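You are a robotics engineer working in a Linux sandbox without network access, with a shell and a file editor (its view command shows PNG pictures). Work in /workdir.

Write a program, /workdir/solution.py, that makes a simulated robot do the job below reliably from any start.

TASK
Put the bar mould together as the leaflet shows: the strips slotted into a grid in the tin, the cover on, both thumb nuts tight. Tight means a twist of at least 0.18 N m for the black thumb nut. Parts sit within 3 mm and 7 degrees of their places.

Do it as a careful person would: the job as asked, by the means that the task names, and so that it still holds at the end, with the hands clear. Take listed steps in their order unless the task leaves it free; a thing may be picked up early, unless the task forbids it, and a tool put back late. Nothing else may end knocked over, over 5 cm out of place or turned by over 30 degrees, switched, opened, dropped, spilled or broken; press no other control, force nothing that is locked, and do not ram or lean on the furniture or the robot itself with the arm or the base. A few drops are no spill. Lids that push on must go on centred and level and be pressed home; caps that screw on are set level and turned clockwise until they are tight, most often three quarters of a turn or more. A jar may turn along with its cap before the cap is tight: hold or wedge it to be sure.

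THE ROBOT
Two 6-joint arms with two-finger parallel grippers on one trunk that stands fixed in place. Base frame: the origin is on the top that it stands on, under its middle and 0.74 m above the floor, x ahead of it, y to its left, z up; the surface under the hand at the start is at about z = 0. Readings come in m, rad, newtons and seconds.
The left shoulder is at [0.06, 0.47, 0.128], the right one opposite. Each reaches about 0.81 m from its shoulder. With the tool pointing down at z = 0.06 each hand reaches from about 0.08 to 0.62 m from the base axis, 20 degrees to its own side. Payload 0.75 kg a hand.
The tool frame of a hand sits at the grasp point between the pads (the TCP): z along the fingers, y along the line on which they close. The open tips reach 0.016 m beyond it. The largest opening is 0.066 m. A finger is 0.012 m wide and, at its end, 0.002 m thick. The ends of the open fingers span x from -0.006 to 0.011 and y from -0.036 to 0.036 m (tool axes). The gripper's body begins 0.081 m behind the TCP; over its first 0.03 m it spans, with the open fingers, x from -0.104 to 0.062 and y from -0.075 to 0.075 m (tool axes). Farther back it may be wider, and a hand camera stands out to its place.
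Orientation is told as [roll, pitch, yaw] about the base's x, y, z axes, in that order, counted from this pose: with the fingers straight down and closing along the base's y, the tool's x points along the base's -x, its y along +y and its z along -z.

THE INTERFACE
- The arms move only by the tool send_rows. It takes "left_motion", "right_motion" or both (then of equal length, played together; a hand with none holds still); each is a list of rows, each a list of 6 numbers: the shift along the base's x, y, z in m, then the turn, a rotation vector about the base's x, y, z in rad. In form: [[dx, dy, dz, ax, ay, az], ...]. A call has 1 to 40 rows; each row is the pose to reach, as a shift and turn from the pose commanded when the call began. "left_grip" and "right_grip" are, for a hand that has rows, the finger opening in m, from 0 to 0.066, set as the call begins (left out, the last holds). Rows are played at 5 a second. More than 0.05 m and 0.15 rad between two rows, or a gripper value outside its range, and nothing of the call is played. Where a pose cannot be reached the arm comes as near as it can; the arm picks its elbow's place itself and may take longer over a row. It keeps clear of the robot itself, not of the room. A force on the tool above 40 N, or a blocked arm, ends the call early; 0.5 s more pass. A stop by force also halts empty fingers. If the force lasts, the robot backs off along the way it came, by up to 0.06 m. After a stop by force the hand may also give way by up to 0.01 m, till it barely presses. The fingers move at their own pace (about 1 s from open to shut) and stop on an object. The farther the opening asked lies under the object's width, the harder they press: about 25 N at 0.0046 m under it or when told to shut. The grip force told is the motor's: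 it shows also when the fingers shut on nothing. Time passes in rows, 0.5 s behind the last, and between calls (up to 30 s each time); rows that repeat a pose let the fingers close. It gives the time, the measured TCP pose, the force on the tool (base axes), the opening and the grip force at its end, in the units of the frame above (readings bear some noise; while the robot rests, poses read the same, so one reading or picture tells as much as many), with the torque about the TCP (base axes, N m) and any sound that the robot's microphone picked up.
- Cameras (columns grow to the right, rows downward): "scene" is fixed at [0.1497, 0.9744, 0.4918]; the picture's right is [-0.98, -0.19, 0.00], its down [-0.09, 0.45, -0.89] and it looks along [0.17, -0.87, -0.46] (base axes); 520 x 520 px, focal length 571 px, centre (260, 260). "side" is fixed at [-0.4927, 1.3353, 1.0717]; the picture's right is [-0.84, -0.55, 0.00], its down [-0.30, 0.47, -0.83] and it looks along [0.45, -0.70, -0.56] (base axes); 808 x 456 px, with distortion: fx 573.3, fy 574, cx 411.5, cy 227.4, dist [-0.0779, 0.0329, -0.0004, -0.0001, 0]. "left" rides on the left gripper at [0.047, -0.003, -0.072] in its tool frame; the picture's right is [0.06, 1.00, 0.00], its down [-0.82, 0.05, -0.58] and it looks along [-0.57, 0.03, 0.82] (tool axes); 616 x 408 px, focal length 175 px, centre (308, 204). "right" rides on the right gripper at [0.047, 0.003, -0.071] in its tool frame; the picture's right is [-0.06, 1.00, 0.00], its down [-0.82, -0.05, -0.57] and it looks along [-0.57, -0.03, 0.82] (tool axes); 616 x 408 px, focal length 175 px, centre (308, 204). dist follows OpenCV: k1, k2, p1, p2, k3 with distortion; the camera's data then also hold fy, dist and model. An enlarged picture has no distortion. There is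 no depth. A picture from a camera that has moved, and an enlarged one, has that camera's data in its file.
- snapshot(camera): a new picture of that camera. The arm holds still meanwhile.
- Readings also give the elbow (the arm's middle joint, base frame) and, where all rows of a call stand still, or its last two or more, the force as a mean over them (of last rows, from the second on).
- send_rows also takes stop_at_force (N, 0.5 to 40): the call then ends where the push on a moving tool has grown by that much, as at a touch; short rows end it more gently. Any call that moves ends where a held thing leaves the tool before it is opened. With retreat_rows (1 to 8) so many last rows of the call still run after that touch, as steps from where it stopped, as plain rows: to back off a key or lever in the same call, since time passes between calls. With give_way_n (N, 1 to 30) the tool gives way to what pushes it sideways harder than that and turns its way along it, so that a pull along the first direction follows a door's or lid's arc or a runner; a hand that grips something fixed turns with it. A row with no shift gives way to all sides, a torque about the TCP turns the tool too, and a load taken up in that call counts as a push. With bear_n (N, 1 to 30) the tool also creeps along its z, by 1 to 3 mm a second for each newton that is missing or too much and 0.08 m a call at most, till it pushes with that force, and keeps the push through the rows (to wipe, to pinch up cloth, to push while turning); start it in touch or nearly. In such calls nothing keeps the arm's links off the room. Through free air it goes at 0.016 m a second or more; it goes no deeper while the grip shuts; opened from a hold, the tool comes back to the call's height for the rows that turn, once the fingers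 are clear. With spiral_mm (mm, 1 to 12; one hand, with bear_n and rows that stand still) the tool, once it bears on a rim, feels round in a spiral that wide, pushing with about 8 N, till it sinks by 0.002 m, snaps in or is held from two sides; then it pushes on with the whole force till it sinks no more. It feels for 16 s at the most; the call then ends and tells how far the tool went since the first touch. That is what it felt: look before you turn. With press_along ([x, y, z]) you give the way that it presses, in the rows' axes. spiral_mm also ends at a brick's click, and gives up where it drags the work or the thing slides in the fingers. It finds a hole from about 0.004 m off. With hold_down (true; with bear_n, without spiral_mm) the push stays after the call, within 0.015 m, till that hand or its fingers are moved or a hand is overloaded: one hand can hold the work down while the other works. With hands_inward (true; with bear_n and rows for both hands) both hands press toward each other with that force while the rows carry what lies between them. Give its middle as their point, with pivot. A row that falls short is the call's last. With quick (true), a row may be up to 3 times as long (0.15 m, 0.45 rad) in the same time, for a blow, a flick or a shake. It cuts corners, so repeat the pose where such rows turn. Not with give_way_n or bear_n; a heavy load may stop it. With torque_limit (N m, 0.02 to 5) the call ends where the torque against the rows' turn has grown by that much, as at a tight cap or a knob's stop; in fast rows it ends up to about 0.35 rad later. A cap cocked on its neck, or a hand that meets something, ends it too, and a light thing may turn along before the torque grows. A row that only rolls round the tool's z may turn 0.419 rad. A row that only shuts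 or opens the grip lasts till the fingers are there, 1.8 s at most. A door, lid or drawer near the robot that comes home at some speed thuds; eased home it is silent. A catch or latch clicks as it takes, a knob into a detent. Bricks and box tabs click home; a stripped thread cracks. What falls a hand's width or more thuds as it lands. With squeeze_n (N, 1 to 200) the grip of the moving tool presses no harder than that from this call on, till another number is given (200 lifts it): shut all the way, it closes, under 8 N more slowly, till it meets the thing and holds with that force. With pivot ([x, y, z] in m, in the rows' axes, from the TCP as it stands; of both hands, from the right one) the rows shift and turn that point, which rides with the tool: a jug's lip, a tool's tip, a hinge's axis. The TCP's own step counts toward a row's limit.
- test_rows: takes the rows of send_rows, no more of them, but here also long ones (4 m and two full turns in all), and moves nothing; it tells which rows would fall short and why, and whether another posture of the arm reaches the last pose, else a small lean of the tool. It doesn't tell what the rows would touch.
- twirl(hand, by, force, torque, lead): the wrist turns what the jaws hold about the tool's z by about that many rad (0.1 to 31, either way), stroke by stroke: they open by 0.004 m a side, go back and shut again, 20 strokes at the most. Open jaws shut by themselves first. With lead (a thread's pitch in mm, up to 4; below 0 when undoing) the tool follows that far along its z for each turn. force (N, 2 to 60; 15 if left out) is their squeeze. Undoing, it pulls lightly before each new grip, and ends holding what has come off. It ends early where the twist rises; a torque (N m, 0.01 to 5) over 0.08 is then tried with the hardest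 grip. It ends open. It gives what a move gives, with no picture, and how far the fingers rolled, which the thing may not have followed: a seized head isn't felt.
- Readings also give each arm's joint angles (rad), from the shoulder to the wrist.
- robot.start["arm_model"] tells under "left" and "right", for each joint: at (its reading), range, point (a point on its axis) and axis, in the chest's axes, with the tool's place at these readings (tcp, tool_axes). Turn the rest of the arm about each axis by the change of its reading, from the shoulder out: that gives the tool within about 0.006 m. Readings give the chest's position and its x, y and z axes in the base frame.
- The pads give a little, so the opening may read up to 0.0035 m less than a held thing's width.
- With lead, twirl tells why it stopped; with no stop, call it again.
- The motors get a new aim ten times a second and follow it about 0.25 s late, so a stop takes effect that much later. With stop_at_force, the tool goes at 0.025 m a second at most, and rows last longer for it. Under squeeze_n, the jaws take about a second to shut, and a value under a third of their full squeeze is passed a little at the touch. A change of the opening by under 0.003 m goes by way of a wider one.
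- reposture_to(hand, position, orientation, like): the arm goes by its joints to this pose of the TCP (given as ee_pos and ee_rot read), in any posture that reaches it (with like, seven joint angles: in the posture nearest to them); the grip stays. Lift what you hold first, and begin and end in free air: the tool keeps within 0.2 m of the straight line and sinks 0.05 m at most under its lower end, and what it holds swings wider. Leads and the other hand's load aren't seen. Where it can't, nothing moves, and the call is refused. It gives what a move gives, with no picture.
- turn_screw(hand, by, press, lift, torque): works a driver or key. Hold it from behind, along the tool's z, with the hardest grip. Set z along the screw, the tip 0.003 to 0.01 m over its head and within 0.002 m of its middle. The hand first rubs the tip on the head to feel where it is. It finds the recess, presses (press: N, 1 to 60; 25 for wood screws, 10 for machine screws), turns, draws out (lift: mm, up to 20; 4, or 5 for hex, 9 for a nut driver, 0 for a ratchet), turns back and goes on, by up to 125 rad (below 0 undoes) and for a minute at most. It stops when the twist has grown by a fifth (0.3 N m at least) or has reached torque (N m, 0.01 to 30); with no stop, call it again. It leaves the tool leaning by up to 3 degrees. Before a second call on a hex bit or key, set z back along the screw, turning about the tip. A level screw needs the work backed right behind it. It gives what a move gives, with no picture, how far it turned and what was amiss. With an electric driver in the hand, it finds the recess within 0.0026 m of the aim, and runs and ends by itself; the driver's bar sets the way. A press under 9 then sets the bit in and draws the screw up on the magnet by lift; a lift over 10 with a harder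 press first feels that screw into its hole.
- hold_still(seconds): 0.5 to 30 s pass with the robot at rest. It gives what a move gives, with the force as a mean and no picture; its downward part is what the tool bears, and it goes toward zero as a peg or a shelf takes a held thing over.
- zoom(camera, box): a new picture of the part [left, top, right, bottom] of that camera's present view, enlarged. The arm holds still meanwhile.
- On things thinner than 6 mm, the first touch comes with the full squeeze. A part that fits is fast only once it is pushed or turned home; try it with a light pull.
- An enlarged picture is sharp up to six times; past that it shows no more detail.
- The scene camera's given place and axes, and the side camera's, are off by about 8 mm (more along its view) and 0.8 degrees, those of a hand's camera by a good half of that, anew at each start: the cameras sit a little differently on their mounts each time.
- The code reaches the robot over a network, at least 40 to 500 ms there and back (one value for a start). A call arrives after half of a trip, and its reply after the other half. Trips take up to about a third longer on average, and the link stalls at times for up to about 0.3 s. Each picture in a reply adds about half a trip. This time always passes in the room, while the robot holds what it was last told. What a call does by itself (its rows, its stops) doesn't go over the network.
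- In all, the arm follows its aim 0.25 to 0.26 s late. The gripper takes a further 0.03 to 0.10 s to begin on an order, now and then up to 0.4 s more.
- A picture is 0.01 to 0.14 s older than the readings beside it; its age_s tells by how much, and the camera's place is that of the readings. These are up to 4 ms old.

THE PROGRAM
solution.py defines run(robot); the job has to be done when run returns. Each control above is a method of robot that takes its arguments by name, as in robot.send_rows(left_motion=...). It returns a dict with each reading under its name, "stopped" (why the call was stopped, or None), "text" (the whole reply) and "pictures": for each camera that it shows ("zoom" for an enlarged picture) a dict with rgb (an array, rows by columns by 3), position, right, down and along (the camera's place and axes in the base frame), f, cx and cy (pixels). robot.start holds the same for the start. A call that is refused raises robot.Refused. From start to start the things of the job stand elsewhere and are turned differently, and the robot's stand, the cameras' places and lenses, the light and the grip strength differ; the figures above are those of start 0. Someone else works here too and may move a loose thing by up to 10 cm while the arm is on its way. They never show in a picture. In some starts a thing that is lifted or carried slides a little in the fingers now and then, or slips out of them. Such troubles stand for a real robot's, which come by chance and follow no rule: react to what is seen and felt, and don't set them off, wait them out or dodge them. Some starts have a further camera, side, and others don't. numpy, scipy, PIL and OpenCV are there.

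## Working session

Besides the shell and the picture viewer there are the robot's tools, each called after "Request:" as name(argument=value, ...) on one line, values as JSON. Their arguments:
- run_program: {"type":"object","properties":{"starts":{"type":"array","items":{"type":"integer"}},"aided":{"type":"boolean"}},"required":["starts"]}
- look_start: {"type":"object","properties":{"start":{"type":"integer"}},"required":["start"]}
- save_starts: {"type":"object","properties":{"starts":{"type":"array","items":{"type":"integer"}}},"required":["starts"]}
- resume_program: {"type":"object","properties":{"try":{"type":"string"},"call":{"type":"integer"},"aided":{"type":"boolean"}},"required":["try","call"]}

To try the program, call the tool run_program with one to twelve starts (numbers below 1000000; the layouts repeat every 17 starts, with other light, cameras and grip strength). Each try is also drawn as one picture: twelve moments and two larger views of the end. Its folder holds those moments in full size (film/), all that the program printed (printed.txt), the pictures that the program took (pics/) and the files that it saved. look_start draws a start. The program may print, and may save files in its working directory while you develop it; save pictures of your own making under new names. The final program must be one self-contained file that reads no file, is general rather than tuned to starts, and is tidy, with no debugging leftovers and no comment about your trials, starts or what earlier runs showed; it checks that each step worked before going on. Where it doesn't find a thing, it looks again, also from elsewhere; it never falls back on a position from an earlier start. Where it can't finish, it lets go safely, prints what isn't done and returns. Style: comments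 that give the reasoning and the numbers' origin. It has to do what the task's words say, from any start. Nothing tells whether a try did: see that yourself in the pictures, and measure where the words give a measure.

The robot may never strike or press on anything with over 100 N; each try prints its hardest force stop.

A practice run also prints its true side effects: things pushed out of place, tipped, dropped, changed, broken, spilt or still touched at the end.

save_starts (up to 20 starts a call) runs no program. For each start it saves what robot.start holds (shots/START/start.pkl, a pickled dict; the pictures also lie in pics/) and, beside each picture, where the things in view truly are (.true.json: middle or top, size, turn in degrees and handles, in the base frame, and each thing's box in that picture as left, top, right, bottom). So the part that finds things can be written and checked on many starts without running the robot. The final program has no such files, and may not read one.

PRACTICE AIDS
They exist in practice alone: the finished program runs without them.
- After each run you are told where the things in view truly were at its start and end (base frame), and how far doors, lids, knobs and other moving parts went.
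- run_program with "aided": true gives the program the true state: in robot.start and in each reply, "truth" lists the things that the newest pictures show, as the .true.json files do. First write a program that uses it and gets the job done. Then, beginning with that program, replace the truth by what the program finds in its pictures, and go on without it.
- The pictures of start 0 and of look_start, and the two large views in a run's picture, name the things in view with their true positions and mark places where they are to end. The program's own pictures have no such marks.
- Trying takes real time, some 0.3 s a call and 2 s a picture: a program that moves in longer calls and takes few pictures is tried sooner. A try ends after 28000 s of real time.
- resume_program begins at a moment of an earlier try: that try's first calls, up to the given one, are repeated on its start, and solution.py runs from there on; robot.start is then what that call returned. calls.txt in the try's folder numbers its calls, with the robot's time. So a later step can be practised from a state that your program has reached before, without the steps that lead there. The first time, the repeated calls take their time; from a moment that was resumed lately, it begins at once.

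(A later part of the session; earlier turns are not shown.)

```bash
cd /workdir; ls; wc -l src/* dev/*; cat build.sh
```

```text
build.sh
dev
mont.py
pics
runs
shots
solution.py
src
start0
tmp
    86 src/10_base.py
    19 src/20_parts.py
   225 src/30_edges.py
    73 src/35_shapes.py
    89 src/40_belief.py
   318 src/50_arm.py
   127 src/60_table.py
    86 src/65_loose.py
   309 src/70_job.py
    21 dev/aid.py
    66 dev/e10.py
    42 dev/e11.py
    22 dev/e12.py
    22 dev/e13.py
    16 dev/e14.py
    49 dev/e4.py
     8 dev/e5.py
    23 dev/e6.py
    16 dev/e7.py
    25 dev/e8.py
    52 dev/e9.py
    27 dev/ex1.py
    27 dev/ex2.py
    23 dev/ex3.py
    48 dev/ex_base.py
    28 dev/kin0.py
    50 dev/lib.py
   125 dev/vis0.py
   119 dev/wrap.py
  2141 total
#!/bin/bash
# ./build.sh            final program;   ./build.sh dev/x.py ...   with the logging wrapper and extras
cd /workdir
python3 - "$@" <<'P'
import sys,glob
files=sorted(glob.glob('src/*.py'))
if len(sys.argv)>1: files+=['dev/wrap.py']+[a for a in sys.argv[1:] if a!='wrap']
s='\n\n\n'.join(open(f).read().strip('\n') for f in files)+'\n'
compile(s,'solution.py','exec');open('solution.py','w').write(s);print(len(s.splitlines()),'lines')
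P
```

```bash
cd /workdir; cat src/10_base.py src/20_parts.py src/30_edges.py
```

```text
"""Put the bar mould together: 3 long strips, 5 short strips, the cover, 2 thumb nuts."""
from itertools import islice

import cv2
import numpy as np
from scipy import fft, ndimage
from scipy.spatial.transform import Rotation

MM = 0.001
DEG = np.pi / 180
inv = np.linalg.inv
norm = np.linalg.norm


class Trouble(Exception):
    """A step did not work; the text says which."""


# ---------------------------------------------------------------- poses (4 x 4 matrices)

FINGERS_DOWN = np.diag([-1.0, 1.0, -1.0])


def spin(vector):
    return cv2.Rodrigues(np.asarray(vector, float))[0]


def rotvec(matrix):
    return Rotation.from_matrix(matrix).as_rotvec()


def nearest_rotation(matrix):
    left, _, right = np.linalg.svd(matrix)
    return left @ right


def frame(position=(0, 0, 0), axes=np.eye(3)):
    pose = np.eye(4)
    pose[:3, :3], pose[:3, 3] = axes, position
    return pose


def upright(position, yaw=0.0):
    return frame(position, spin([0, 0, yaw]))


def hand_pose(position, yaw=0.0, lean=0.0):
    """Fingers down, the camera on the -x side at yaw 0; a lean brings it over the fingers."""
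    return frame(position, spin([0, 0, yaw]) @ spin([0, lean, 0]) @ FINGERS_DOWN)


def twist(step):
    return frame(step[:3], spin(step[3:]))


def untwist(pose):
    return np.r_[pose[:3, 3], rotvec(pose[:3, :3])]


def shifted(pose, step):
    """The pose moved along, and turned on the spot about, the base's axes."""
    turn = spin(step[3:]) if len(step) == 6 else np.eye(3)
    return frame(pose[:3, 3] + step[:3], turn @ pose[:3, :3])


def raised(pose, height):
    return shifted(pose, [0, 0, height])


def gap(start, end):
    """The step for which shifted(start, step) is end."""
    return np.r_[end[:3, 3] - start[:3, 3], rotvec(end[:3, :3] @ start[:3, :3].T)]


def carry(pose, points):
    return np.asarray(points, float) @ pose[:3, :3].T + pose[:3, 3]


def heading(pose):
    return np.arctan2(pose[1, 0], pose[0, 0])


def wrapped(angle):
    return (angle + np.pi) % (2 * np.pi) - np.pi


# ---------------------------------------------------------------- the parts' sizes

PITCH = 32 * MM                 # of the grid, both ways
STRIP_THICK, STRIP_HIGH = 2 * MM, 30 * MM
LONG, SHORT = 191 * MM, 127 * MM
SLOT, CHAMFER = 3.5 * MM, 2 * MM
RACK_PITCH, RACK_TOP = 36 * MM, 34 * MM     # between strips; their top edges over the table
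RIM = 41 * MM                   # the tin's rim and ears over the table
TIN_HALF = np.array([99, 67]) * MM
EAR_HALF = np.array([128, 30]) * MM
STUD = 114 * MM                 # from the tin's middle
STUD_HIGH = 16.6 * MM             # over the rim
SEATED = -1 * MM                # a strip's top edge, from the rim
COVER_HALF, PLATE, HOLE = np.array([128, 68]) * MM, 2 * MM, 9 * MM
HANDLE_HALF, HANDLE_TOP = np.array([40, 8]) * MM, 30 * MM
HANDLE_HIGH, HANDLE_BEND = 14 * MM, 3.5 * MM
NUT_WIDE, NUT_HIGH, BORE = 26.2 * MM, 16 * MM, 6.3 * MM
THREAD, LEAD = 6 * MM, 1 * MM   # a nut drops to this height over the cover; its sink for a turn
NEST_HALF, RACK_HALF = np.array([130, 85]) * MM, np.array([110, 160]) * MM
# ---------------------------------------------------------------- fitting edges in a picture

# How an edge looks, going outward across it.
METAL = 0    # grey metal, then brown table or wood
DARK = 1     # black plastic, then anything lighter
BAR = 2      # the middle of a strip's top face: a light bar between darker sides
CREASE = 3   # any change of shade, as where a strip's top face meets a chamfer

FIT_FLOOR = np.r_[[0.1 * MM] * 3, [0.05 * DEG] * 3]


def line(start, end, outward, kind, spacing=3 * MM, wall=0.0, bend=0.0):
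    """Points on a straight edge, as rows of position, tangent, outward direction, kind, the
    height of the wall under the edge and the radius to which it is rounded."""
    start, end = np.asarray(start, float), np.asarray(end, float)
    length = norm(end - start)
    count = max(round(length / spacing), 1)
    return np.array([[*(start + (end - start) * (i + 0.5) / count), *((end - start) / length),
                      *outward, kind, wall, bend] for i in range(count)])


def circle(height, radius, kind, count, wall=0.0):
    angles = np.arange(count) * 2 * np.pi / count
    return np.array([[radius * c, radius * s, height, -s, c, 0, c, s, 0, kind, wall, 0]
                     for c, s in zip(np.cos(angles), np.sin(angles))])


def outline(edges, eye):
    """The edges' points as seen from there: where a wall is in view, its foot is the outline."""
    points, tangent, outward = edges[:, :3].copy(), edges[:, 3:6], edges[:, 6:9]
    points[:, 2] -= edges[:, 10] * (((eye - points) * outward).sum(1) > edges[:, 11])
    graze = np.cross(tangent, eye - points)
    graze *= (np.sign((graze * outward).sum(1)) / norm(graze, axis=1))[:, None]
    return np.c_[points + graze * edges[:, 11:], edges[:, 3:]]


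def placed(pose, edges):
    axes = pose[:3, :3].T
    return np.c_[carry(pose, edges[:, :3]), edges[:, 3:6] @ axes, edges[:, 6:9] @ axes, edges[:, 9:]]


class Picture:
    """One or more enlargements from one camera pose, joined at the scale of the first."""

    def __init__(self, tiles):
        self.f = tiles[0]["f"]
        spans = []
        for tile in tiles:
            scale = self.f / tile["f"]
            low = -np.array([tile["cx"], tile["cy"]]) * scale
            spans.append((low, low + np.array(tile["rgb"].shape[1::-1]) * scale, scale))
        origin = np.min([low for low, _, _ in spans], axis=0)
        self.size = np.round(np.max([high for _, high, _ in spans], axis=0) - origin).astype(int)
        self.centre = -origin - 0.5     # cx and cy count from the first pixel's corner
        self.rgb = np.zeros((self.size[1], self.size[0], 3), np.float32)
        for tile, (low, high, scale) in zip(tiles, spans):
            x, y = low - origin + (scale - 1) / 2
            warped = cv2.warpAffine(tile["rgb"], np.array([[scale, 0, x], [0, scale, y]]),
                                    tuple(map(int, self.size)), borderMode=cv2.BORDER_REPLICATE)
            (left, top), (right, bottom) = np.round([low - origin, high - origin]).astype(int)
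            self.rgb[top:bottom, left:right] = warped[top:bottom, left:right]
        self.hidden = np.zeros(self.rgb.shape[:2], np.uint8)

    def hide(self, corners):
        corners = np.clip(corners, -3e4, 3e4).round().astype(np.int32)
        cv2.fillPoly(self.hidden, [corners], 1)
        cv2.polylines(self.hidden, [corners], True, 1, round(self.f / 50))

    def project(self, points):
        """Pixels of points in the camera's frame; those behind it land far outside."""
        depth = points[..., 2:]
        return np.where(depth > 5 * MM, points[..., :2] / np.maximum(depth, MM) * self.f, 1e4) \
            + self.centre

    def inside(self, pixels, margin=3):
        framed = np.clip(pixels, margin, self.size - 1 - margin)
        column, row = np.moveaxis(framed.round().astype(int), -1, 0)
        return np.all(framed == pixels, axis=-1) & (self.hidden[row, column] == 0)

    def colours(self, pixels):
        pixels = pixels.astype(np.float32)
        return cv2.remap(self.rgb, pixels[..., 0], pixels[..., 1], cv2.INTER_LINEAR,
                         borderMode=cv2.BORDER_REPLICATE)


def redness(rgb):
    """Near 0 on metal, 0.25 to 0.7 on the table and on wood; the 12 damps the grain."""
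    return np.log((rgb[..., 0] + 12) / (rgb[..., 2] + 12))


class Sighting:
    """A model's edges as a pose puts them into a picture, and the evidence across each."""

    STEP = 0.5   # pixels between samples across an edge

    def __init__(self, picture, edges, pose):
        edges = outline(edges, inv(pose)[:3, 3])
        seen = placed(pose, edges)
        pixels = picture.project(seen[:, :3])
        self.index = np.flatnonzero(picture.inside(pixels))
        self.picture, self.pixels = picture, pixels[self.index]
        edges, seen = edges[self.index], seen[self.index]
        self.kind = edges[:, 9]
        points = seen[:, :3]
        along = picture.project(points + 0.1 * MM * seen[:, 3:6]) - self.pixels
        self.along = along / (norm(along, axis=1)[:, None] + 1e-12)
        across = self.along[:, ::-1] * [-1, 1]
        outward = ((picture.project(points + 0.1 * MM * seen[:, 6:9]) - self.pixels) * across).sum(1)
        self.across = across * np.where(outward < 0, -1, 1)[:, None]
        self.half_bar = np.maximum(np.abs(outward) / (0.1 * MM) * STRIP_THICK / 2, 1.2)
        # Pixels across the edge for each metre and radian of a twist of the model.
        push = np.c_[self.across, -(self.across * points[:, :2]).sum(1) / points[:, 2]]
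        push = push * picture.f / points[:, 2:] @ pose[:3, :3]
        self.jacobian = np.c_[push, np.cross(edges[:, :3], push)]

    def scan(self, reach):
        """Rate each place within reach pixels from 0 to 1, and find the peaks' exact places."""
        half = int((reach + self.half_bar.max() + 4) / self.STEP)
        self.offsets = np.arange(-half, half + 1) * self.STEP
        grid = self.pixels[:, None] + self.across[:, None] * self.offsets[:, None]
        # Average along the edge, but stay on the strip's narrow top face at a crease.
        width = np.where(self.kind == CREASE, 0.35, 1.0)[:, None] * self.along
        rgb = np.mean([self.picture.colours(grid + k * width[:, None]) for k in range(-2, 3)], 0)
        light = rgb.mean(2)
        rows, columns = np.indices(light.shape)

        def slope(values):   # a step of 1, blurred by one pixel, gives 1
            return ndimage.gaussian_filter1d(values, 2, axis=1, order=1, mode="nearest") * 5

        def beside(values, pixels):
            return ndimage.map_coordinates(values, [rows, columns + pixels / self.STEP],
                                           order=1, mode="nearest")

        # Ratios tell edges apart in any light; differences place them without a bias.
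        within, half_bar = beside(light, -2.0), self.half_bar[:, None]
        blue = slope(rgb[..., 2])
        ratio = slope(np.log(rgb[..., 2] + 20))
        red, reddening = rgb[..., 0], slope(redness(rgb)) / 0.25
        rating = {METAL: reddening * (within > 55),
                  DARK: np.maximum(slope(np.log(red + 20)) / 0.3, reddening) * (within < 110),
                  BAR: np.minimum(beside(ratio, -half_bar), -beside(ratio, half_bar)) / 0.25,
                  CREASE: np.abs(ratio) / 0.15}
        sharp = {METAL: slope(red) - 1.3 * blue, DARK: slope(red),
                 BAR: beside(blue, -half_bar) - beside(blue, half_bar), CREASE: np.abs(blue)}
        which = [(self.kind == kind)[:, None] for kind in rating]
        rating, sharp = np.select(which, list(rating.values())), np.select(which, list(sharp.values()))
        self.rating = np.tanh(np.maximum(rating, 0)) * self.picture.inside(grid, 2)
        before, after = np.roll(sharp, 1, 1), np.roll(sharp, -1, 1)
        peak = (sharp > before) & (sharp >= after) & (sharp > 0)
        self.peaks = peak * ndimage.maximum_filter1d(self.rating, 5, axis=1)
        self.places = self.offsets + self.STEP / 2 * (before - after) \
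            / np.minimum(before - 2 * sharp + after, -1e-6)

    def scores(self, twists, blur):
        """Total rating that each of these twists would reach, forgiving blur pixels."""
        size = 2 * int(blur / self.STEP) + 1
        rating = ndimage.uniform_filter1d(ndimage.maximum_filter1d(self.rating, size, axis=1),
                                          size, axis=1)
        columns = np.round((twists @ self.jacobian.T - self.offsets[0]) / self.STEP).astype(int)
        columns = np.clip(columns, 0, len(self.offsets) - 1)
        weight = np.where(self.kind == CREASE, 3.0, 1.0)
        return rating[np.arange(len(rating)), columns] @ weight

    def nearest(self, window):
        """For each point the offset of the best peak near it, and whether there is one."""
        merit = self.peaks * np.exp(-0.5 * (self.offsets / window) ** 2)
        best, rows = merit.argmax(1), np.arange(len(merit))
        return self.places[rows, best], merit[rows, best] > 0.3


class Fit:
    """The pose of a model that best explains a picture, given how far off it may be."""

    def __init__(self, picture, edges, pose, spread):
        self.twist = np.zeros(6)
        self.information, self.pull = np.zeros((6, 6)), np.zeros(6)
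        self.good, self.shown = np.zeros(len(edges), bool), np.zeros(len(edges), bool)
        prior = inv(spread)
        if self.search(picture, edges, pose, spread, prior):
            self.refine(picture, edges, pose, prior)
        self.pose = pose @ twist(self.twist)

    def search(self, picture, edges, pose, spread, prior):
        """Try a shrinking cloud of poses, so that the nearest wrong edge does not catch the fit."""
        random = np.random.default_rng(0)
        cloud = spread * 1.5 ** 2
        for _ in range(12):
            sighting = Sighting(picture, edges, pose @ twist(self.twist))
            if not len(sighting.index):
                return False
            jacobian = sighting.jacobian
            wander = np.sqrt(((jacobian @ cloud) * jacobian).sum(1))
            if np.percentile(wander, 95) < 0.7:
                break
            sighting.scan(min(3 * wander.max(), 90))
            steps = random.standard_normal((1500, 6)) @ np.linalg.cholesky(cloud).T
            tried = self.twist + steps
            merit = sighting.scores(steps, max(0.2 * np.median(wander), 0.5)) \
                - 0.25 * ((tried @ prior) * tried).sum(1)
            best = tried[np.argsort(-merit)[:40]]
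            self.twist = best.mean(0)
            cloud = np.cov(best.T) + 0.05 * cloud
        return True

    def refine(self, picture, edges, pose, prior):
        for window in (2.5, 2.0, 1.5, 1.5):
            sighting = Sighting(picture, edges, pose @ twist(self.twist))
            if not len(sighting.index):
                return
            sighting.scan(3 * window)
            offsets, found = sighting.nearest(window)
            jacobian, step = sighting.jacobian, np.zeros(6)
            # Neighbours on an edge share their errors, so each counts as good to 0.8 pixels only.
            trust = found / np.where(sighting.kind == CREASE, 0.5, 0.8) ** 2
            for _ in range(4):
                misfit = offsets - jacobian @ step
                weighted = jacobian.T * trust / (1 + (misfit / (0.4 * window)) ** 2)
                information = weighted @ jacobian
                step = np.linalg.solve(information + prior, weighted @ offsets - prior @ self.twist)
            self.twist = self.twist + step
        self.information, self.pull = information, prior @ self.twist
        self.shown[sighting.index] = True
        self.good[sighting.index] = found & (np.abs(misfit) < 1.0)
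```

```bash
cd /workdir; cat src/35_shapes.py src/40_belief.py
```

```text
# ---------------------------------------------------------------- the shapes, as edges

SIGNS = (1, -1)


def finger_corners(opening, side):
    """A fingertip's outline as the hand's camera sees it (tool frame, fitted to pictures):
    a point up the outer edge, the tip's two corners, a point up the inner edge."""
    corners = np.array([[15.4, 14.2, -17.4], [8.75, -0.8, 16.6], [-2, 0, 16.6], [-16.3, 4, -23.4]])
    return (corners * MM + [0, opening / 2, 0]) * [1, side, 1]


def finger_edges(opening):
    edges = []
    for side in SIGNS:
        outer, front, back, inner = finger_corners(opening, side)
        tip = back + [10.75 * MM, 0, 0]
        edges += [line(front, outer, (1, 0, 0.5), DARK, 1.5 * MM)[3:],
                  line(back, tip, (0, -side, 1), DARK, 1.2 * MM)[2:-1],
                  line(back, inner, (-1, -side, 0), DARK, 2 * MM)[2:]]
    return np.vstack(edges)


def tin_edges():
    """Origin in the middle of the rim, x from stud to stud. The round corners are left out."""
    (long, wide), (ear, tab) = TIN_HALF, EAR_HALF
    edges = []
    for a in SIGNS:
        edges += [line((7 * MM - long, a * wide, 0), (long - 7 * MM, a * wide, 0), (0, a, 0), METAL),
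                  line((a * ear, 2 * MM - tab, 0), (a * ear, tab - 2 * MM, 0), (a, 0, 0), METAL)]
        for b in SIGNS:
            edges += [line((a * long, b * (tab + 4 * MM), 0), (a * long, b * (wide - 7 * MM), 0),
                           (a, 0, 0), METAL),
                      line((a * (long + 3 * MM), b * tab, 0), (a * (ear - 2 * MM), b * tab, 0),
                           (0, b, 0), METAL)]
    return np.vstack(edges)


def strip_edges(length):
    """Origin in the middle of the top face, x along it. Only a long strip's top has slots."""
    slots = np.arange(-2, 3) * PITCH if length == LONG else np.zeros(0)
    starts = np.r_[-length / 2, slots + SLOT / 2] + CHAMFER
    ends = np.r_[slots - SLOT / 2, length / 2] - CHAMFER
    edges = []
    for start, end in zip(starts, ends):
        edges.append(line((start + MM, 0, 0), (end - MM, 0, 0), (0, 1, 0), BAR))
        edges += [line((x, -MM, 0), (x, MM, 0), (way, 0, 0), CREASE)
                  for x, way in ((start, -1), (end, 1))]
    return np.vstack(edges)


def box_edges(half, top, high, kind, bend=0.0):
    long, wide = half - bend
    edges = []
    for a in SIGNS:
        for start, end, outward in (((-long + MM, a * wide), (long - MM, a * wide), (0, a, 0)),
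                                    ((a * long, MM - wide), (a * long, wide - MM), (a, 0, 0))):
            spacing = min(3 * MM, norm(np.subtract(start, end)) / 8)
            edges.append(line((*start, top - bend), (*end, top - bend), outward, kind, spacing,
                              high - 2 * bend, bend))
    return np.vstack(edges)


def cover_edges():
    """Origin in the middle of the plate's top face, x from hole to hole."""
    return np.vstack([box_edges(COVER_HALF, 0, PLATE, METAL),
                      box_edges(HANDLE_HALF, HANDLE_TOP, HANDLE_HIGH, DARK, HANDLE_BEND)])


def nut_edges():
    """Origin in the middle of the underside. The ten lobes, 0.5 mm proud, average out."""
    return np.vstack([circle(NUT_HIGH - MM, NUT_WIDE / 2, DARK, 40, wall=10 * MM),
                      circle(NUT_HIGH, BORE / 2, DARK, 12)])
# ---------------------------------------------------------------- what is believed

def doubt(x, y, z, roll, pitch, yaw):
    """Standard deviations given in mm and degrees."""
    return np.r_[np.array([x, y, z]) * MM, np.array([roll, pitch, yaw]) * DEG]


class Belief:
    """One Kalman filter over the arms' errors and the things' poses.

    The readings are centimetres and degrees off, but off by a few constants (joint zeros, sag,
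    the camera's mount). Every picture of a known shape tells about these and the shape at once.
    """

    def __init__(self):
        self.mean, self.spread, self.slots = np.zeros(0), np.zeros((0, 0)), {}

    def __getitem__(self, key):
        return self.mean[self.slots[key]]

    def renew(self, key, deviations):
        """Begin, or begin again, with these unknowns at 0 and tied to nothing else."""
        if key not in self.slots:
            self.slots[key] = len(self.mean) + np.arange(len(deviations))
            self.mean = np.pad(self.mean, (0, len(deviations)))
            self.spread = np.pad(self.spread, (0, len(deviations)))
        self.fade(key, 0.0, deviations)

    def fade(self, key, keep, deviations):
        """Keep only a share of what is known of these unknowns, and add so much doubt."""
        slots = self.slots[key]
        self.mean[slots] *= keep
        self.spread[slots] *= keep
        self.spread[:, slots] *= keep
        self.spread[slots, slots] += np.square(deviations)

    def slope(self, pose_of, keys):
        """A pose that depends on these unknowns, and its twist for a change of each."""
        pose = pose_of()
        slope = np.zeros((6, len(self.mean)))
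        for slot in np.concatenate([self.slots[key] for key in set(keys)]):
            self.mean[slot] += 1e-5
            change = inv(pose) @ pose_of()
            self.mean[slot] -= 1e-5
            slope[:, slot] = np.r_[change[:3, 3], change[2, 1], change[0, 2], change[1, 0]] / 1e-5
        return pose, slope

    def expect(self, pose_of, keys):
        pose, slope = self.slope(pose_of, keys)
        return pose, slope @ self.spread @ slope.T

    def absorb(self, pose_of, keys, fit):
        """Take in a fit of that pose; three rounds, as the first errors are not small."""
        before = self.mean.copy()
        # No picture is trusted beyond FIT_FLOOR, however many points it has.
        soften = inv(fit.information @ np.diag(FIT_FLOOR ** 2) + np.eye(6))
        information, pull = soften @ fit.information, soften @ fit.pull
        for _ in range(3):
            pose, slope = self.slope(pose_of, keys)
            off = untwist(inv(pose) @ fit.pose) + slope @ (self.mean - before)
            shared = self.spread @ slope.T
            gain = shared @ inv(information @ slope @ shared + np.eye(6))
            self.mean = before + gain @ (pull + information @ off)
        self.spread = self.spread - gain @ information @ shared.T
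        self.spread = (self.spread + self.spread.T) / 2


class Thing:
    """A rigid shape, standing free or riding on a carrier (another thing or a hand)."""

    def __init__(self, belief, name, edges, half, shape=None):
        self.belief, self.name, self.edges = belief, name, edges
        self.half, self.shape = np.array(half), shape       # its footprint; what a search matches
        self.carrier, self.base = None, None

    def put(self, pose, doubt, carrier=None):
        """Say anew where it is (base frame), and how sure that is along its own axes."""
        self.carrier = carrier
        self.base = inv(carrier.pose()) @ pose if carrier else pose
        self.belief.renew(self, doubt)

    def local(self):
        return self.base @ twist(self.belief[self])

    def pose(self):
        return self.carrier.pose() @ self.local() if self.carrier else self.local()

    def keys(self):
        return [self] + (self.carrier.keys() if self.carrier else [])
```

```bash
cd /workdir; cat src/50_arm.py
```

```text
# ---------------------------------------------------------------- the arms

class Chain:
    """The six moving joints of an arm, from the arm model of the start."""

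    def __init__(self, start, side):
        model, chest = start["arm_model"][side], np.array(start["chest position"])
        self.moving = moving = np.ptp(model["range"], axis=1) > 0
        self.zero, self.range = np.array(model["at"])[moving], np.array(model["range"])[moving]
        self.points = np.array(model["point"])[moving] + chest
        axes = np.array(model["axis"])[moving]
        self.axes = axes / norm(axes, axis=1)[:, None]
        self.tool = frame(model["tcp"] + chest, nearest_rotation(np.transpose(model["tool_axes"])))

    def walk(self, angles):
        """The tool's pose, and a point on each joint's axis with its direction."""
        pose, points, axes = np.eye(4), [], []
        for point, axis, angle in zip(self.points, self.axes, angles - self.zero):
            points.append(pose[:3, :3] @ point + pose[:3, 3])
            axes.append(pose[:3, :3] @ axis)
            turn = spin(axis * angle)
            pose = pose @ frame(point - turn @ point, turn)
        return pose @ self.tool, np.array(points), np.array(axes)

    def pose(self, angles):
        return self.walk(angles)[0]

    def angles(self, pose, near):
        """Newton's method from a nearby posture; None where the pose is out of reach."""
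        for _ in range(40):
            reached, points, axes = self.walk(near)
            off = gap(reached, pose)
            if np.abs(off).max() < 1e-6:
                return near
            jacobian = np.c_[np.cross(axes, reached[:3, 3] - points), axes].T
            step = np.linalg.solve(jacobian.T @ jacobian + 1e-7 * np.eye(6), jacobian.T @ off)
            near = near + step / max(np.abs(step).max() / 0.3, 1)
        return None

    def levers(self, angles):
        """Gravity's lever at each joint, for the mass of the hand and for that of the elbow."""
        pose, points, axes = self.walk(angles)
        hand = np.cross(axes, carry(pose, [0, 0, -0.1]) - points)[:, 2]
        elbow = np.cross(axes[1], points[2] - points[1])[2]
        return hand, elbow


# Before a joint moves, its command must lead it by its friction and by gravity's pull
# (rad, and rad for each metre of lever; both fitted to commands and readings).
PLAY = np.array([2.0, 9.5, 6.5, 2.6, 3.2, 2.4]) * 1e-3
DROOP = np.array([0, 35, 35, 0, 0, 0]) * 1e-3
FLIP = 2.5e-3                   # a smaller turning round is mostly the readings' noise
RUN_UP = np.array([12, 12, 15, 20, 20, 20]) * 1e-3      # well over a joint's jump of 9e-3
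# What the constant errors leave unexplained, fading over 0.15 m or 1 rad of travel.
STRAY = np.r_[[0.4 * MM] * 3, [0.002] * 3]
STRETCHED = 0.39                # the elbow's angle at full reach
TRAVEL = 0.125                  # with the TCP this high, what it holds clears the studs by 3 cm
WIDE_OPEN = 66 * MM
FINGERTIP = 16.5 * MM           # beyond the TCP
VIEW = [103, 0, 513, 272]       # the part of a hand's picture that the gripper leaves most free


def aloft(pose):
    return raised(pose, max(TRAVEL - pose[2, 3], 0))


def stations(start, goal):
    """Up, across and down; a short way is gone straight."""
    way = gap(start, goal)
    if norm(way[:2]) < 10 * MM and norm(way[3:]) < 0.1:
        return [goal]
    return [aloft(pose) for pose in (start, goal) if pose[2, 3] < TRAVEL - 8 * MM] + [goal]


def camera_pose(picture):
    axes = np.transpose([picture["right"], picture["down"], picture["along"]])
    return frame(picture["position"], nearest_rotation(axes))


class Arm:
    """Moves and sees in true poses, that is, with the believed errors taken out."""

    def __init__(self, robot, side, belief):
        self.robot, self.side, self.belief = robot, side, belief
        self.chain = Chain(robot.start, side)
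        self.shoulder = self.chain.points[0]
        self.home = hand_pose([0.3, 0.9 * self.shoulder[1], 0.25])
        self.mount = inv(self.pose_read(robot.start)) @ camera_pose(robot.start["pictures"][side])
        self.zeros, self.sag, self.load, self.skew, self.stray = ((side, n) for n in range(5))
        belief.renew(self.zeros, [0.04] * 6)
        belief.renew(self.sag, [0.08] * 5)
        belief.renew(self.load, [0] * 5)
        belief.renew(self.skew, [4 * MM, 4 * MM, 9 * MM, 0.01, 0.01, 0.01])
        belief.renew(self.stray, STRAY)
        self.angles, self.slack, self.mounts = self.chain.zero, np.zeros(6), []
        self.calibrated = False
        self.take(robot.start)

    # ---- where it is

    def pose_read(self, reply):
        turn = Rotation.from_euler("xyz", reply[self.side + "_ee_rot"]).as_matrix()
        return frame(reply[self.side + "_ee_pos"], turn @ FINGERS_DOWN)

    def take(self, reply):
        """Read a reply. Joints and pose bear separate noise, so their mean is used."""
        self.reply, self.opening = reply, reply[self.side + "_width"]
        told = np.array(reply[self.side + "_joint angles"])[self.chain.moving]
        solved = self.chain.angles(self.pose_read(reply), told)
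        before, self.angles = self.angles, told if solved is None else (told + solved) / 2
        way = gap(self.chain.pose(before), self.chain.pose(self.angles))
        keep = np.exp(-norm(way[:3]) / 0.15 - norm(way[3:]))
        self.belief.fade(self.stray, keep, STRAY * np.sqrt(1 - keep ** 2))
        # Rows count from the command, which is taken to lead the joints as in free air.
        self.command = self.command_for(self.angles, self.slack)

    def errors(self, angles):
        hand, elbow = self.chain.levers(angles)
        sag = self.belief[self.sag] + self.belief[self.load]
        return self.belief[self.zeros] + np.r_[0, sag[:4], 0] * hand + np.eye(6)[1] * sag[4] * elbow

    def pose(self, angles=None):
        angles = self.angles if angles is None else angles
        return shifted(self.chain.pose(angles + self.errors(angles)), self.belief[self.stray])

    def camera(self, angles=None):
        return self.pose(angles) @ self.mount @ twist(self.belief[self.skew])

    def keys(self):
        return [self.zeros, self.sag, self.load, self.stray]

    def posture(self, pose, near=None, spare=0.03):
        """The joint readings at which the tool truly has this pose, with so many rad to spare."""
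        near = self.angles if near is None else near
        true = self.chain.angles(shifted(pose, -self.belief[self.stray]), near + self.errors(near))
        if true is not None:
            angles = wrapped(true - self.errors(true - self.errors(true)))
            low, high = self.chain.range.T
            if np.all((angles > low + spare) & (angles < high - spare)) \
                    and true[2] > STRETCHED + 3 * spare:
                return angles
        raise Trouble(f"the {self.side} arm does not reach {pose[:3, 3].round(3)}")

    def distance(self, point):
        return norm(point[:2] - self.shoulder[:2])

    # ---- planning

    def route(self, first, goal, step, turn=0.09):
        """Postures from first to goal, along a straight line that does not cut in toward the
        shoulder. The tool turns as the joints would, which keeps the wrist within its range."""
        start, last = self.pose(first), self.posture(goal, first)
        ends = np.array([start[:3, 3], goal[:3, 3]]) - self.shoulder
        count = int(max(norm(ends[1] - ends[0]) / step, np.abs(last - first).max() / turn,
                        norm(gap(start, goal)[3:]) / turn)) + 1
        postures = [first]
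        for share in np.arange(1, count + 1) / count:
            point = ends[0] + share * (ends[1] - ends[0])
            point[:2] *= max(norm(ends[:, :2], axis=1).min() / norm(point[:2]), 1)
            axes = self.pose(first + share * (last - first))[:3, :3]
            postures.append(self.posture(frame(self.shoulder + point, axes), postures[-1]))
        return postures[1:]

    def reaches(self, pose):
        """With enough to spare for corrections: 0.15 rad a joint, about 15 mm of stretch."""
        try:
            self.posture(aloft(pose), self.posture(pose, spare=0.15), spare=0.1)
        except Trouble:
            return False
        return True

    def can(self, *goals):
        """Whether the robot, which keeps clear of itself, would travel to these poses in turn."""
        postures, rows = [self.angles], [np.zeros(6)]
        try:
            for goal in goals:
                inward = (self.shoulder - goal[:3, 3]) * [1, 1, 0] / self.distance(goal[:3, 3])
                margin = shifted(goal, 6 * MM * inward - [0, 0, 4 * MM])
                for station in (*stations(self.pose(postures[-1]), goal), margin):
                    postures += self.route(postures[-1], station, 0.15, 0.8)
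        except Trouble:
            return False
        for angles in postures[1:]:
            row = gap(self.command, self.chain.pose(angles))
            beyond = row - 2 * np.pi * np.r_[0, 0, 0, row[3:]] / (norm(row[3:]) + 1e-9)
            rows.append(min(row, beyond, key=lambda candidate: norm(candidate - rows[-1])))
        answer = self.robot.test_rows(**{self.side + "_motion": np.array(rows[1:41]).tolist()})
        return "short by" not in answer["text"]

    # ---- moving

    def command_for(self, angles, slack):
        return self.chain.pose(angles + slack + DROOP * self.chain.levers(angles)[0])

    def send(self, rows, grip=None, **options):
        """Play rows. Only a torque limit that was asked for may stop them; True if it did."""
        options[self.side + "_motion"] = np.asarray(rows, float).tolist()
        if grip is not None:
            options[self.side + "_grip"] = float(grip)
        try:
            self.take(self.robot.send_rows(**options))
        except self.robot.Refused as refusal:
            raise Trouble(f"refused: {refusal}") from None
        stopped = self.reply["stopped"]
        if stopped and not ("torque_limit" in options and "torque" in stopped):
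            raise Trouble(stopped)
        if "short by" in self.reply["text"]:
            raise Trouble(f"the {self.side} arm fell short")
        return bool(stopped)

    def go(self, goal, step=25 * MM, grip=None, touching=False):
        """In a straight line, by about step a row. A move that may end in touch keeps its push."""
        postures = self.route(self.angles, goal, step)
        if len(postures) > 30:      # keeps a call under half a turn
            self.go(self.pose(postures[len(postures) // 2]), step, grip, touching)
            return self.go(goal, step, None, touching)
        commands = []
        for before, after in zip([self.angles] + postures, postures + postures[-1:]):
            self.slack = np.clip(self.slack + (after - before) * PLAY / FLIP, -PLAY, PLAY)
            commands.append(self.command_for(after, self.slack))
        self.send([gap(self.command, pose) for pose in commands], grip)
        # A joint that overshot rests within its play.
        self.slack = np.clip(self.slack + postures[-1] - self.angles, -PLAY, PLAY)
        self.command = commands[-1] if touching else self.command_for(self.angles, self.slack)

    def travel(self, goal, grip=None):
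        for station in stations(self.pose(), goal):
            self.go(station, grip=grip)

    def approach(self, goal, probes, within):
        """Come down to goal until the probes (tool frame) are that near their places sideways.

        The joints stick and slip, so a small correction misses by as much as it mends. A run-up
        in which every joint slides repeats to 0.6 mm, and its miss can be aimed off."""
        there = self.posture(goal)
        way = self.posture(raised(goal, 12 * MM)) - there
        run_up = self.pose(there + np.where(way < 0, -1, 1) * np.maximum(np.abs(way), RUN_UP))
        for attempt in range(9):
            target = raised(goal, 3 * MM * (attempt == 0))      # the first miss may be that large
            self.go(run_up, step=8 * MM, touching=attempt > 0)
            self.go(target, step=4 * MM, touching=True)
            off = (carry(self.pose(), probes) - carry(target, probes)) * [1, 1, 0.4]
            if attempt and norm(off, axis=1).max() < within * (1 + attempt / 12):
                return
            self.command = shifted(self.command,
                                   gap(target, self.pose()) * max(0.8 - 0.2 * attempt, 0.4))

    def roll(self, wrist, step, sink=0.0, **options):
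        """Turn about the tool's z till the last joint reads wrist; down is clockwise."""
        by, axis = self.angles[5] - wrist, self.command[:3, 2]
        count = int(abs(by) / step) + 1
        return self.send(np.outer(np.arange(1, count + 1) / count, np.r_[axis * sink, axis * by]),
                         **options)

    def grip(self, opening, squeeze=200):
        command = self.command
        self.send(np.zeros((1, 6)), opening, squeeze_n=squeeze)
        self.command = command

    # ---- seeing

    def look(self, *boxes):
        tiles = [self.robot.zoom(camera=self.side, box=list(box))["pictures"]["zoom"]
                 for box in boxes or [VIEW]]
        # The picture's place is a third reading, once the mount that it assumes is averaged out.
        told = camera_pose(tiles[0])
        self.mounts.append(untwist(inv(self.chain.pose(self.angles) @ self.mount) @ told))
        tool = told @ inv(self.mount @ twist(np.mean(self.mounts, axis=0)))
        self.angles = self.angles + (self.chain.angles(tool, self.angles) - self.angles) / 3
        picture = Picture(tiles)
        if not self.calibrated and self.opening > WIDE_OPEN - MM:
            self.calibrate(picture)
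        self.hide_fingers(picture)
        return picture

    def hide_fingers(self, picture):
        into_camera = inv(self.mount @ twist(self.belief[self.skew]))
        for side in SIGNS:
            corners = picture.project(carry(into_camera, finger_corners(self.opening, side)))
            outer, front, back, inner = corners
            # The knuckle bulges out level with the point up the outer edge.
            far = 10 * picture.f
            picture.hide([outer + [side * far, 0], outer, front, back, back + 10 * (inner - back),
                          outer + [side * far, far]])

    def calibrate(self, picture):
        """The open fingers are a known shape at a known place, which shows how the camera sits."""
        def pose_of():
            return inv(self.mount @ twist(self.belief[self.skew]))

        pose, spread = self.belief.expect(pose_of, [self.skew])
        fit = Fit(picture, finger_edges(WIDE_OPEN), pose, spread + np.diag(FIT_FLOOR ** 2) * 4)
        self.calibrated = fit.good.mean() > 0.6
        if self.calibrated:
            self.belief.absorb(pose_of, [self.skew], fit)

    def see(self, picture, thing, least=0.6, guessed=None):
        """Fit a thing, and believe the fit if that share of the edges in view is found.

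        Where the pose was guessed from this very picture, the search keeps that near to it."""
        def pose_of():
            return inv(self.camera()) @ thing.pose()

        keys = self.keys() + [self.skew] + thing.keys()
        pose, spread = self.belief.expect(pose_of, keys)
        spread = 2 * spread + np.diag(FIT_FLOOR ** 2) * 9
        if guessed is not None:
            spread = inv(inv(spread) + np.diag(guessed ** -2.0))
        fit = Fit(picture, thing.edges, pose, spread)
        if fit.good.sum() < max(least * fit.shown.sum(), 0.15 * len(thing.edges), 8):
            return False
        self.belief.absorb(pose_of, keys, fit)
        return True

    def hide(self, picture, thing):
        into_camera = inv(self.camera()) @ thing.pose()
        pixels = picture.project(carry(into_camera, thing.edges[:, :3]))
        picture.hide(cv2.convexHull(pixels[pixels.max(1) < 5e3].astype(np.float32))[:, 0])
```

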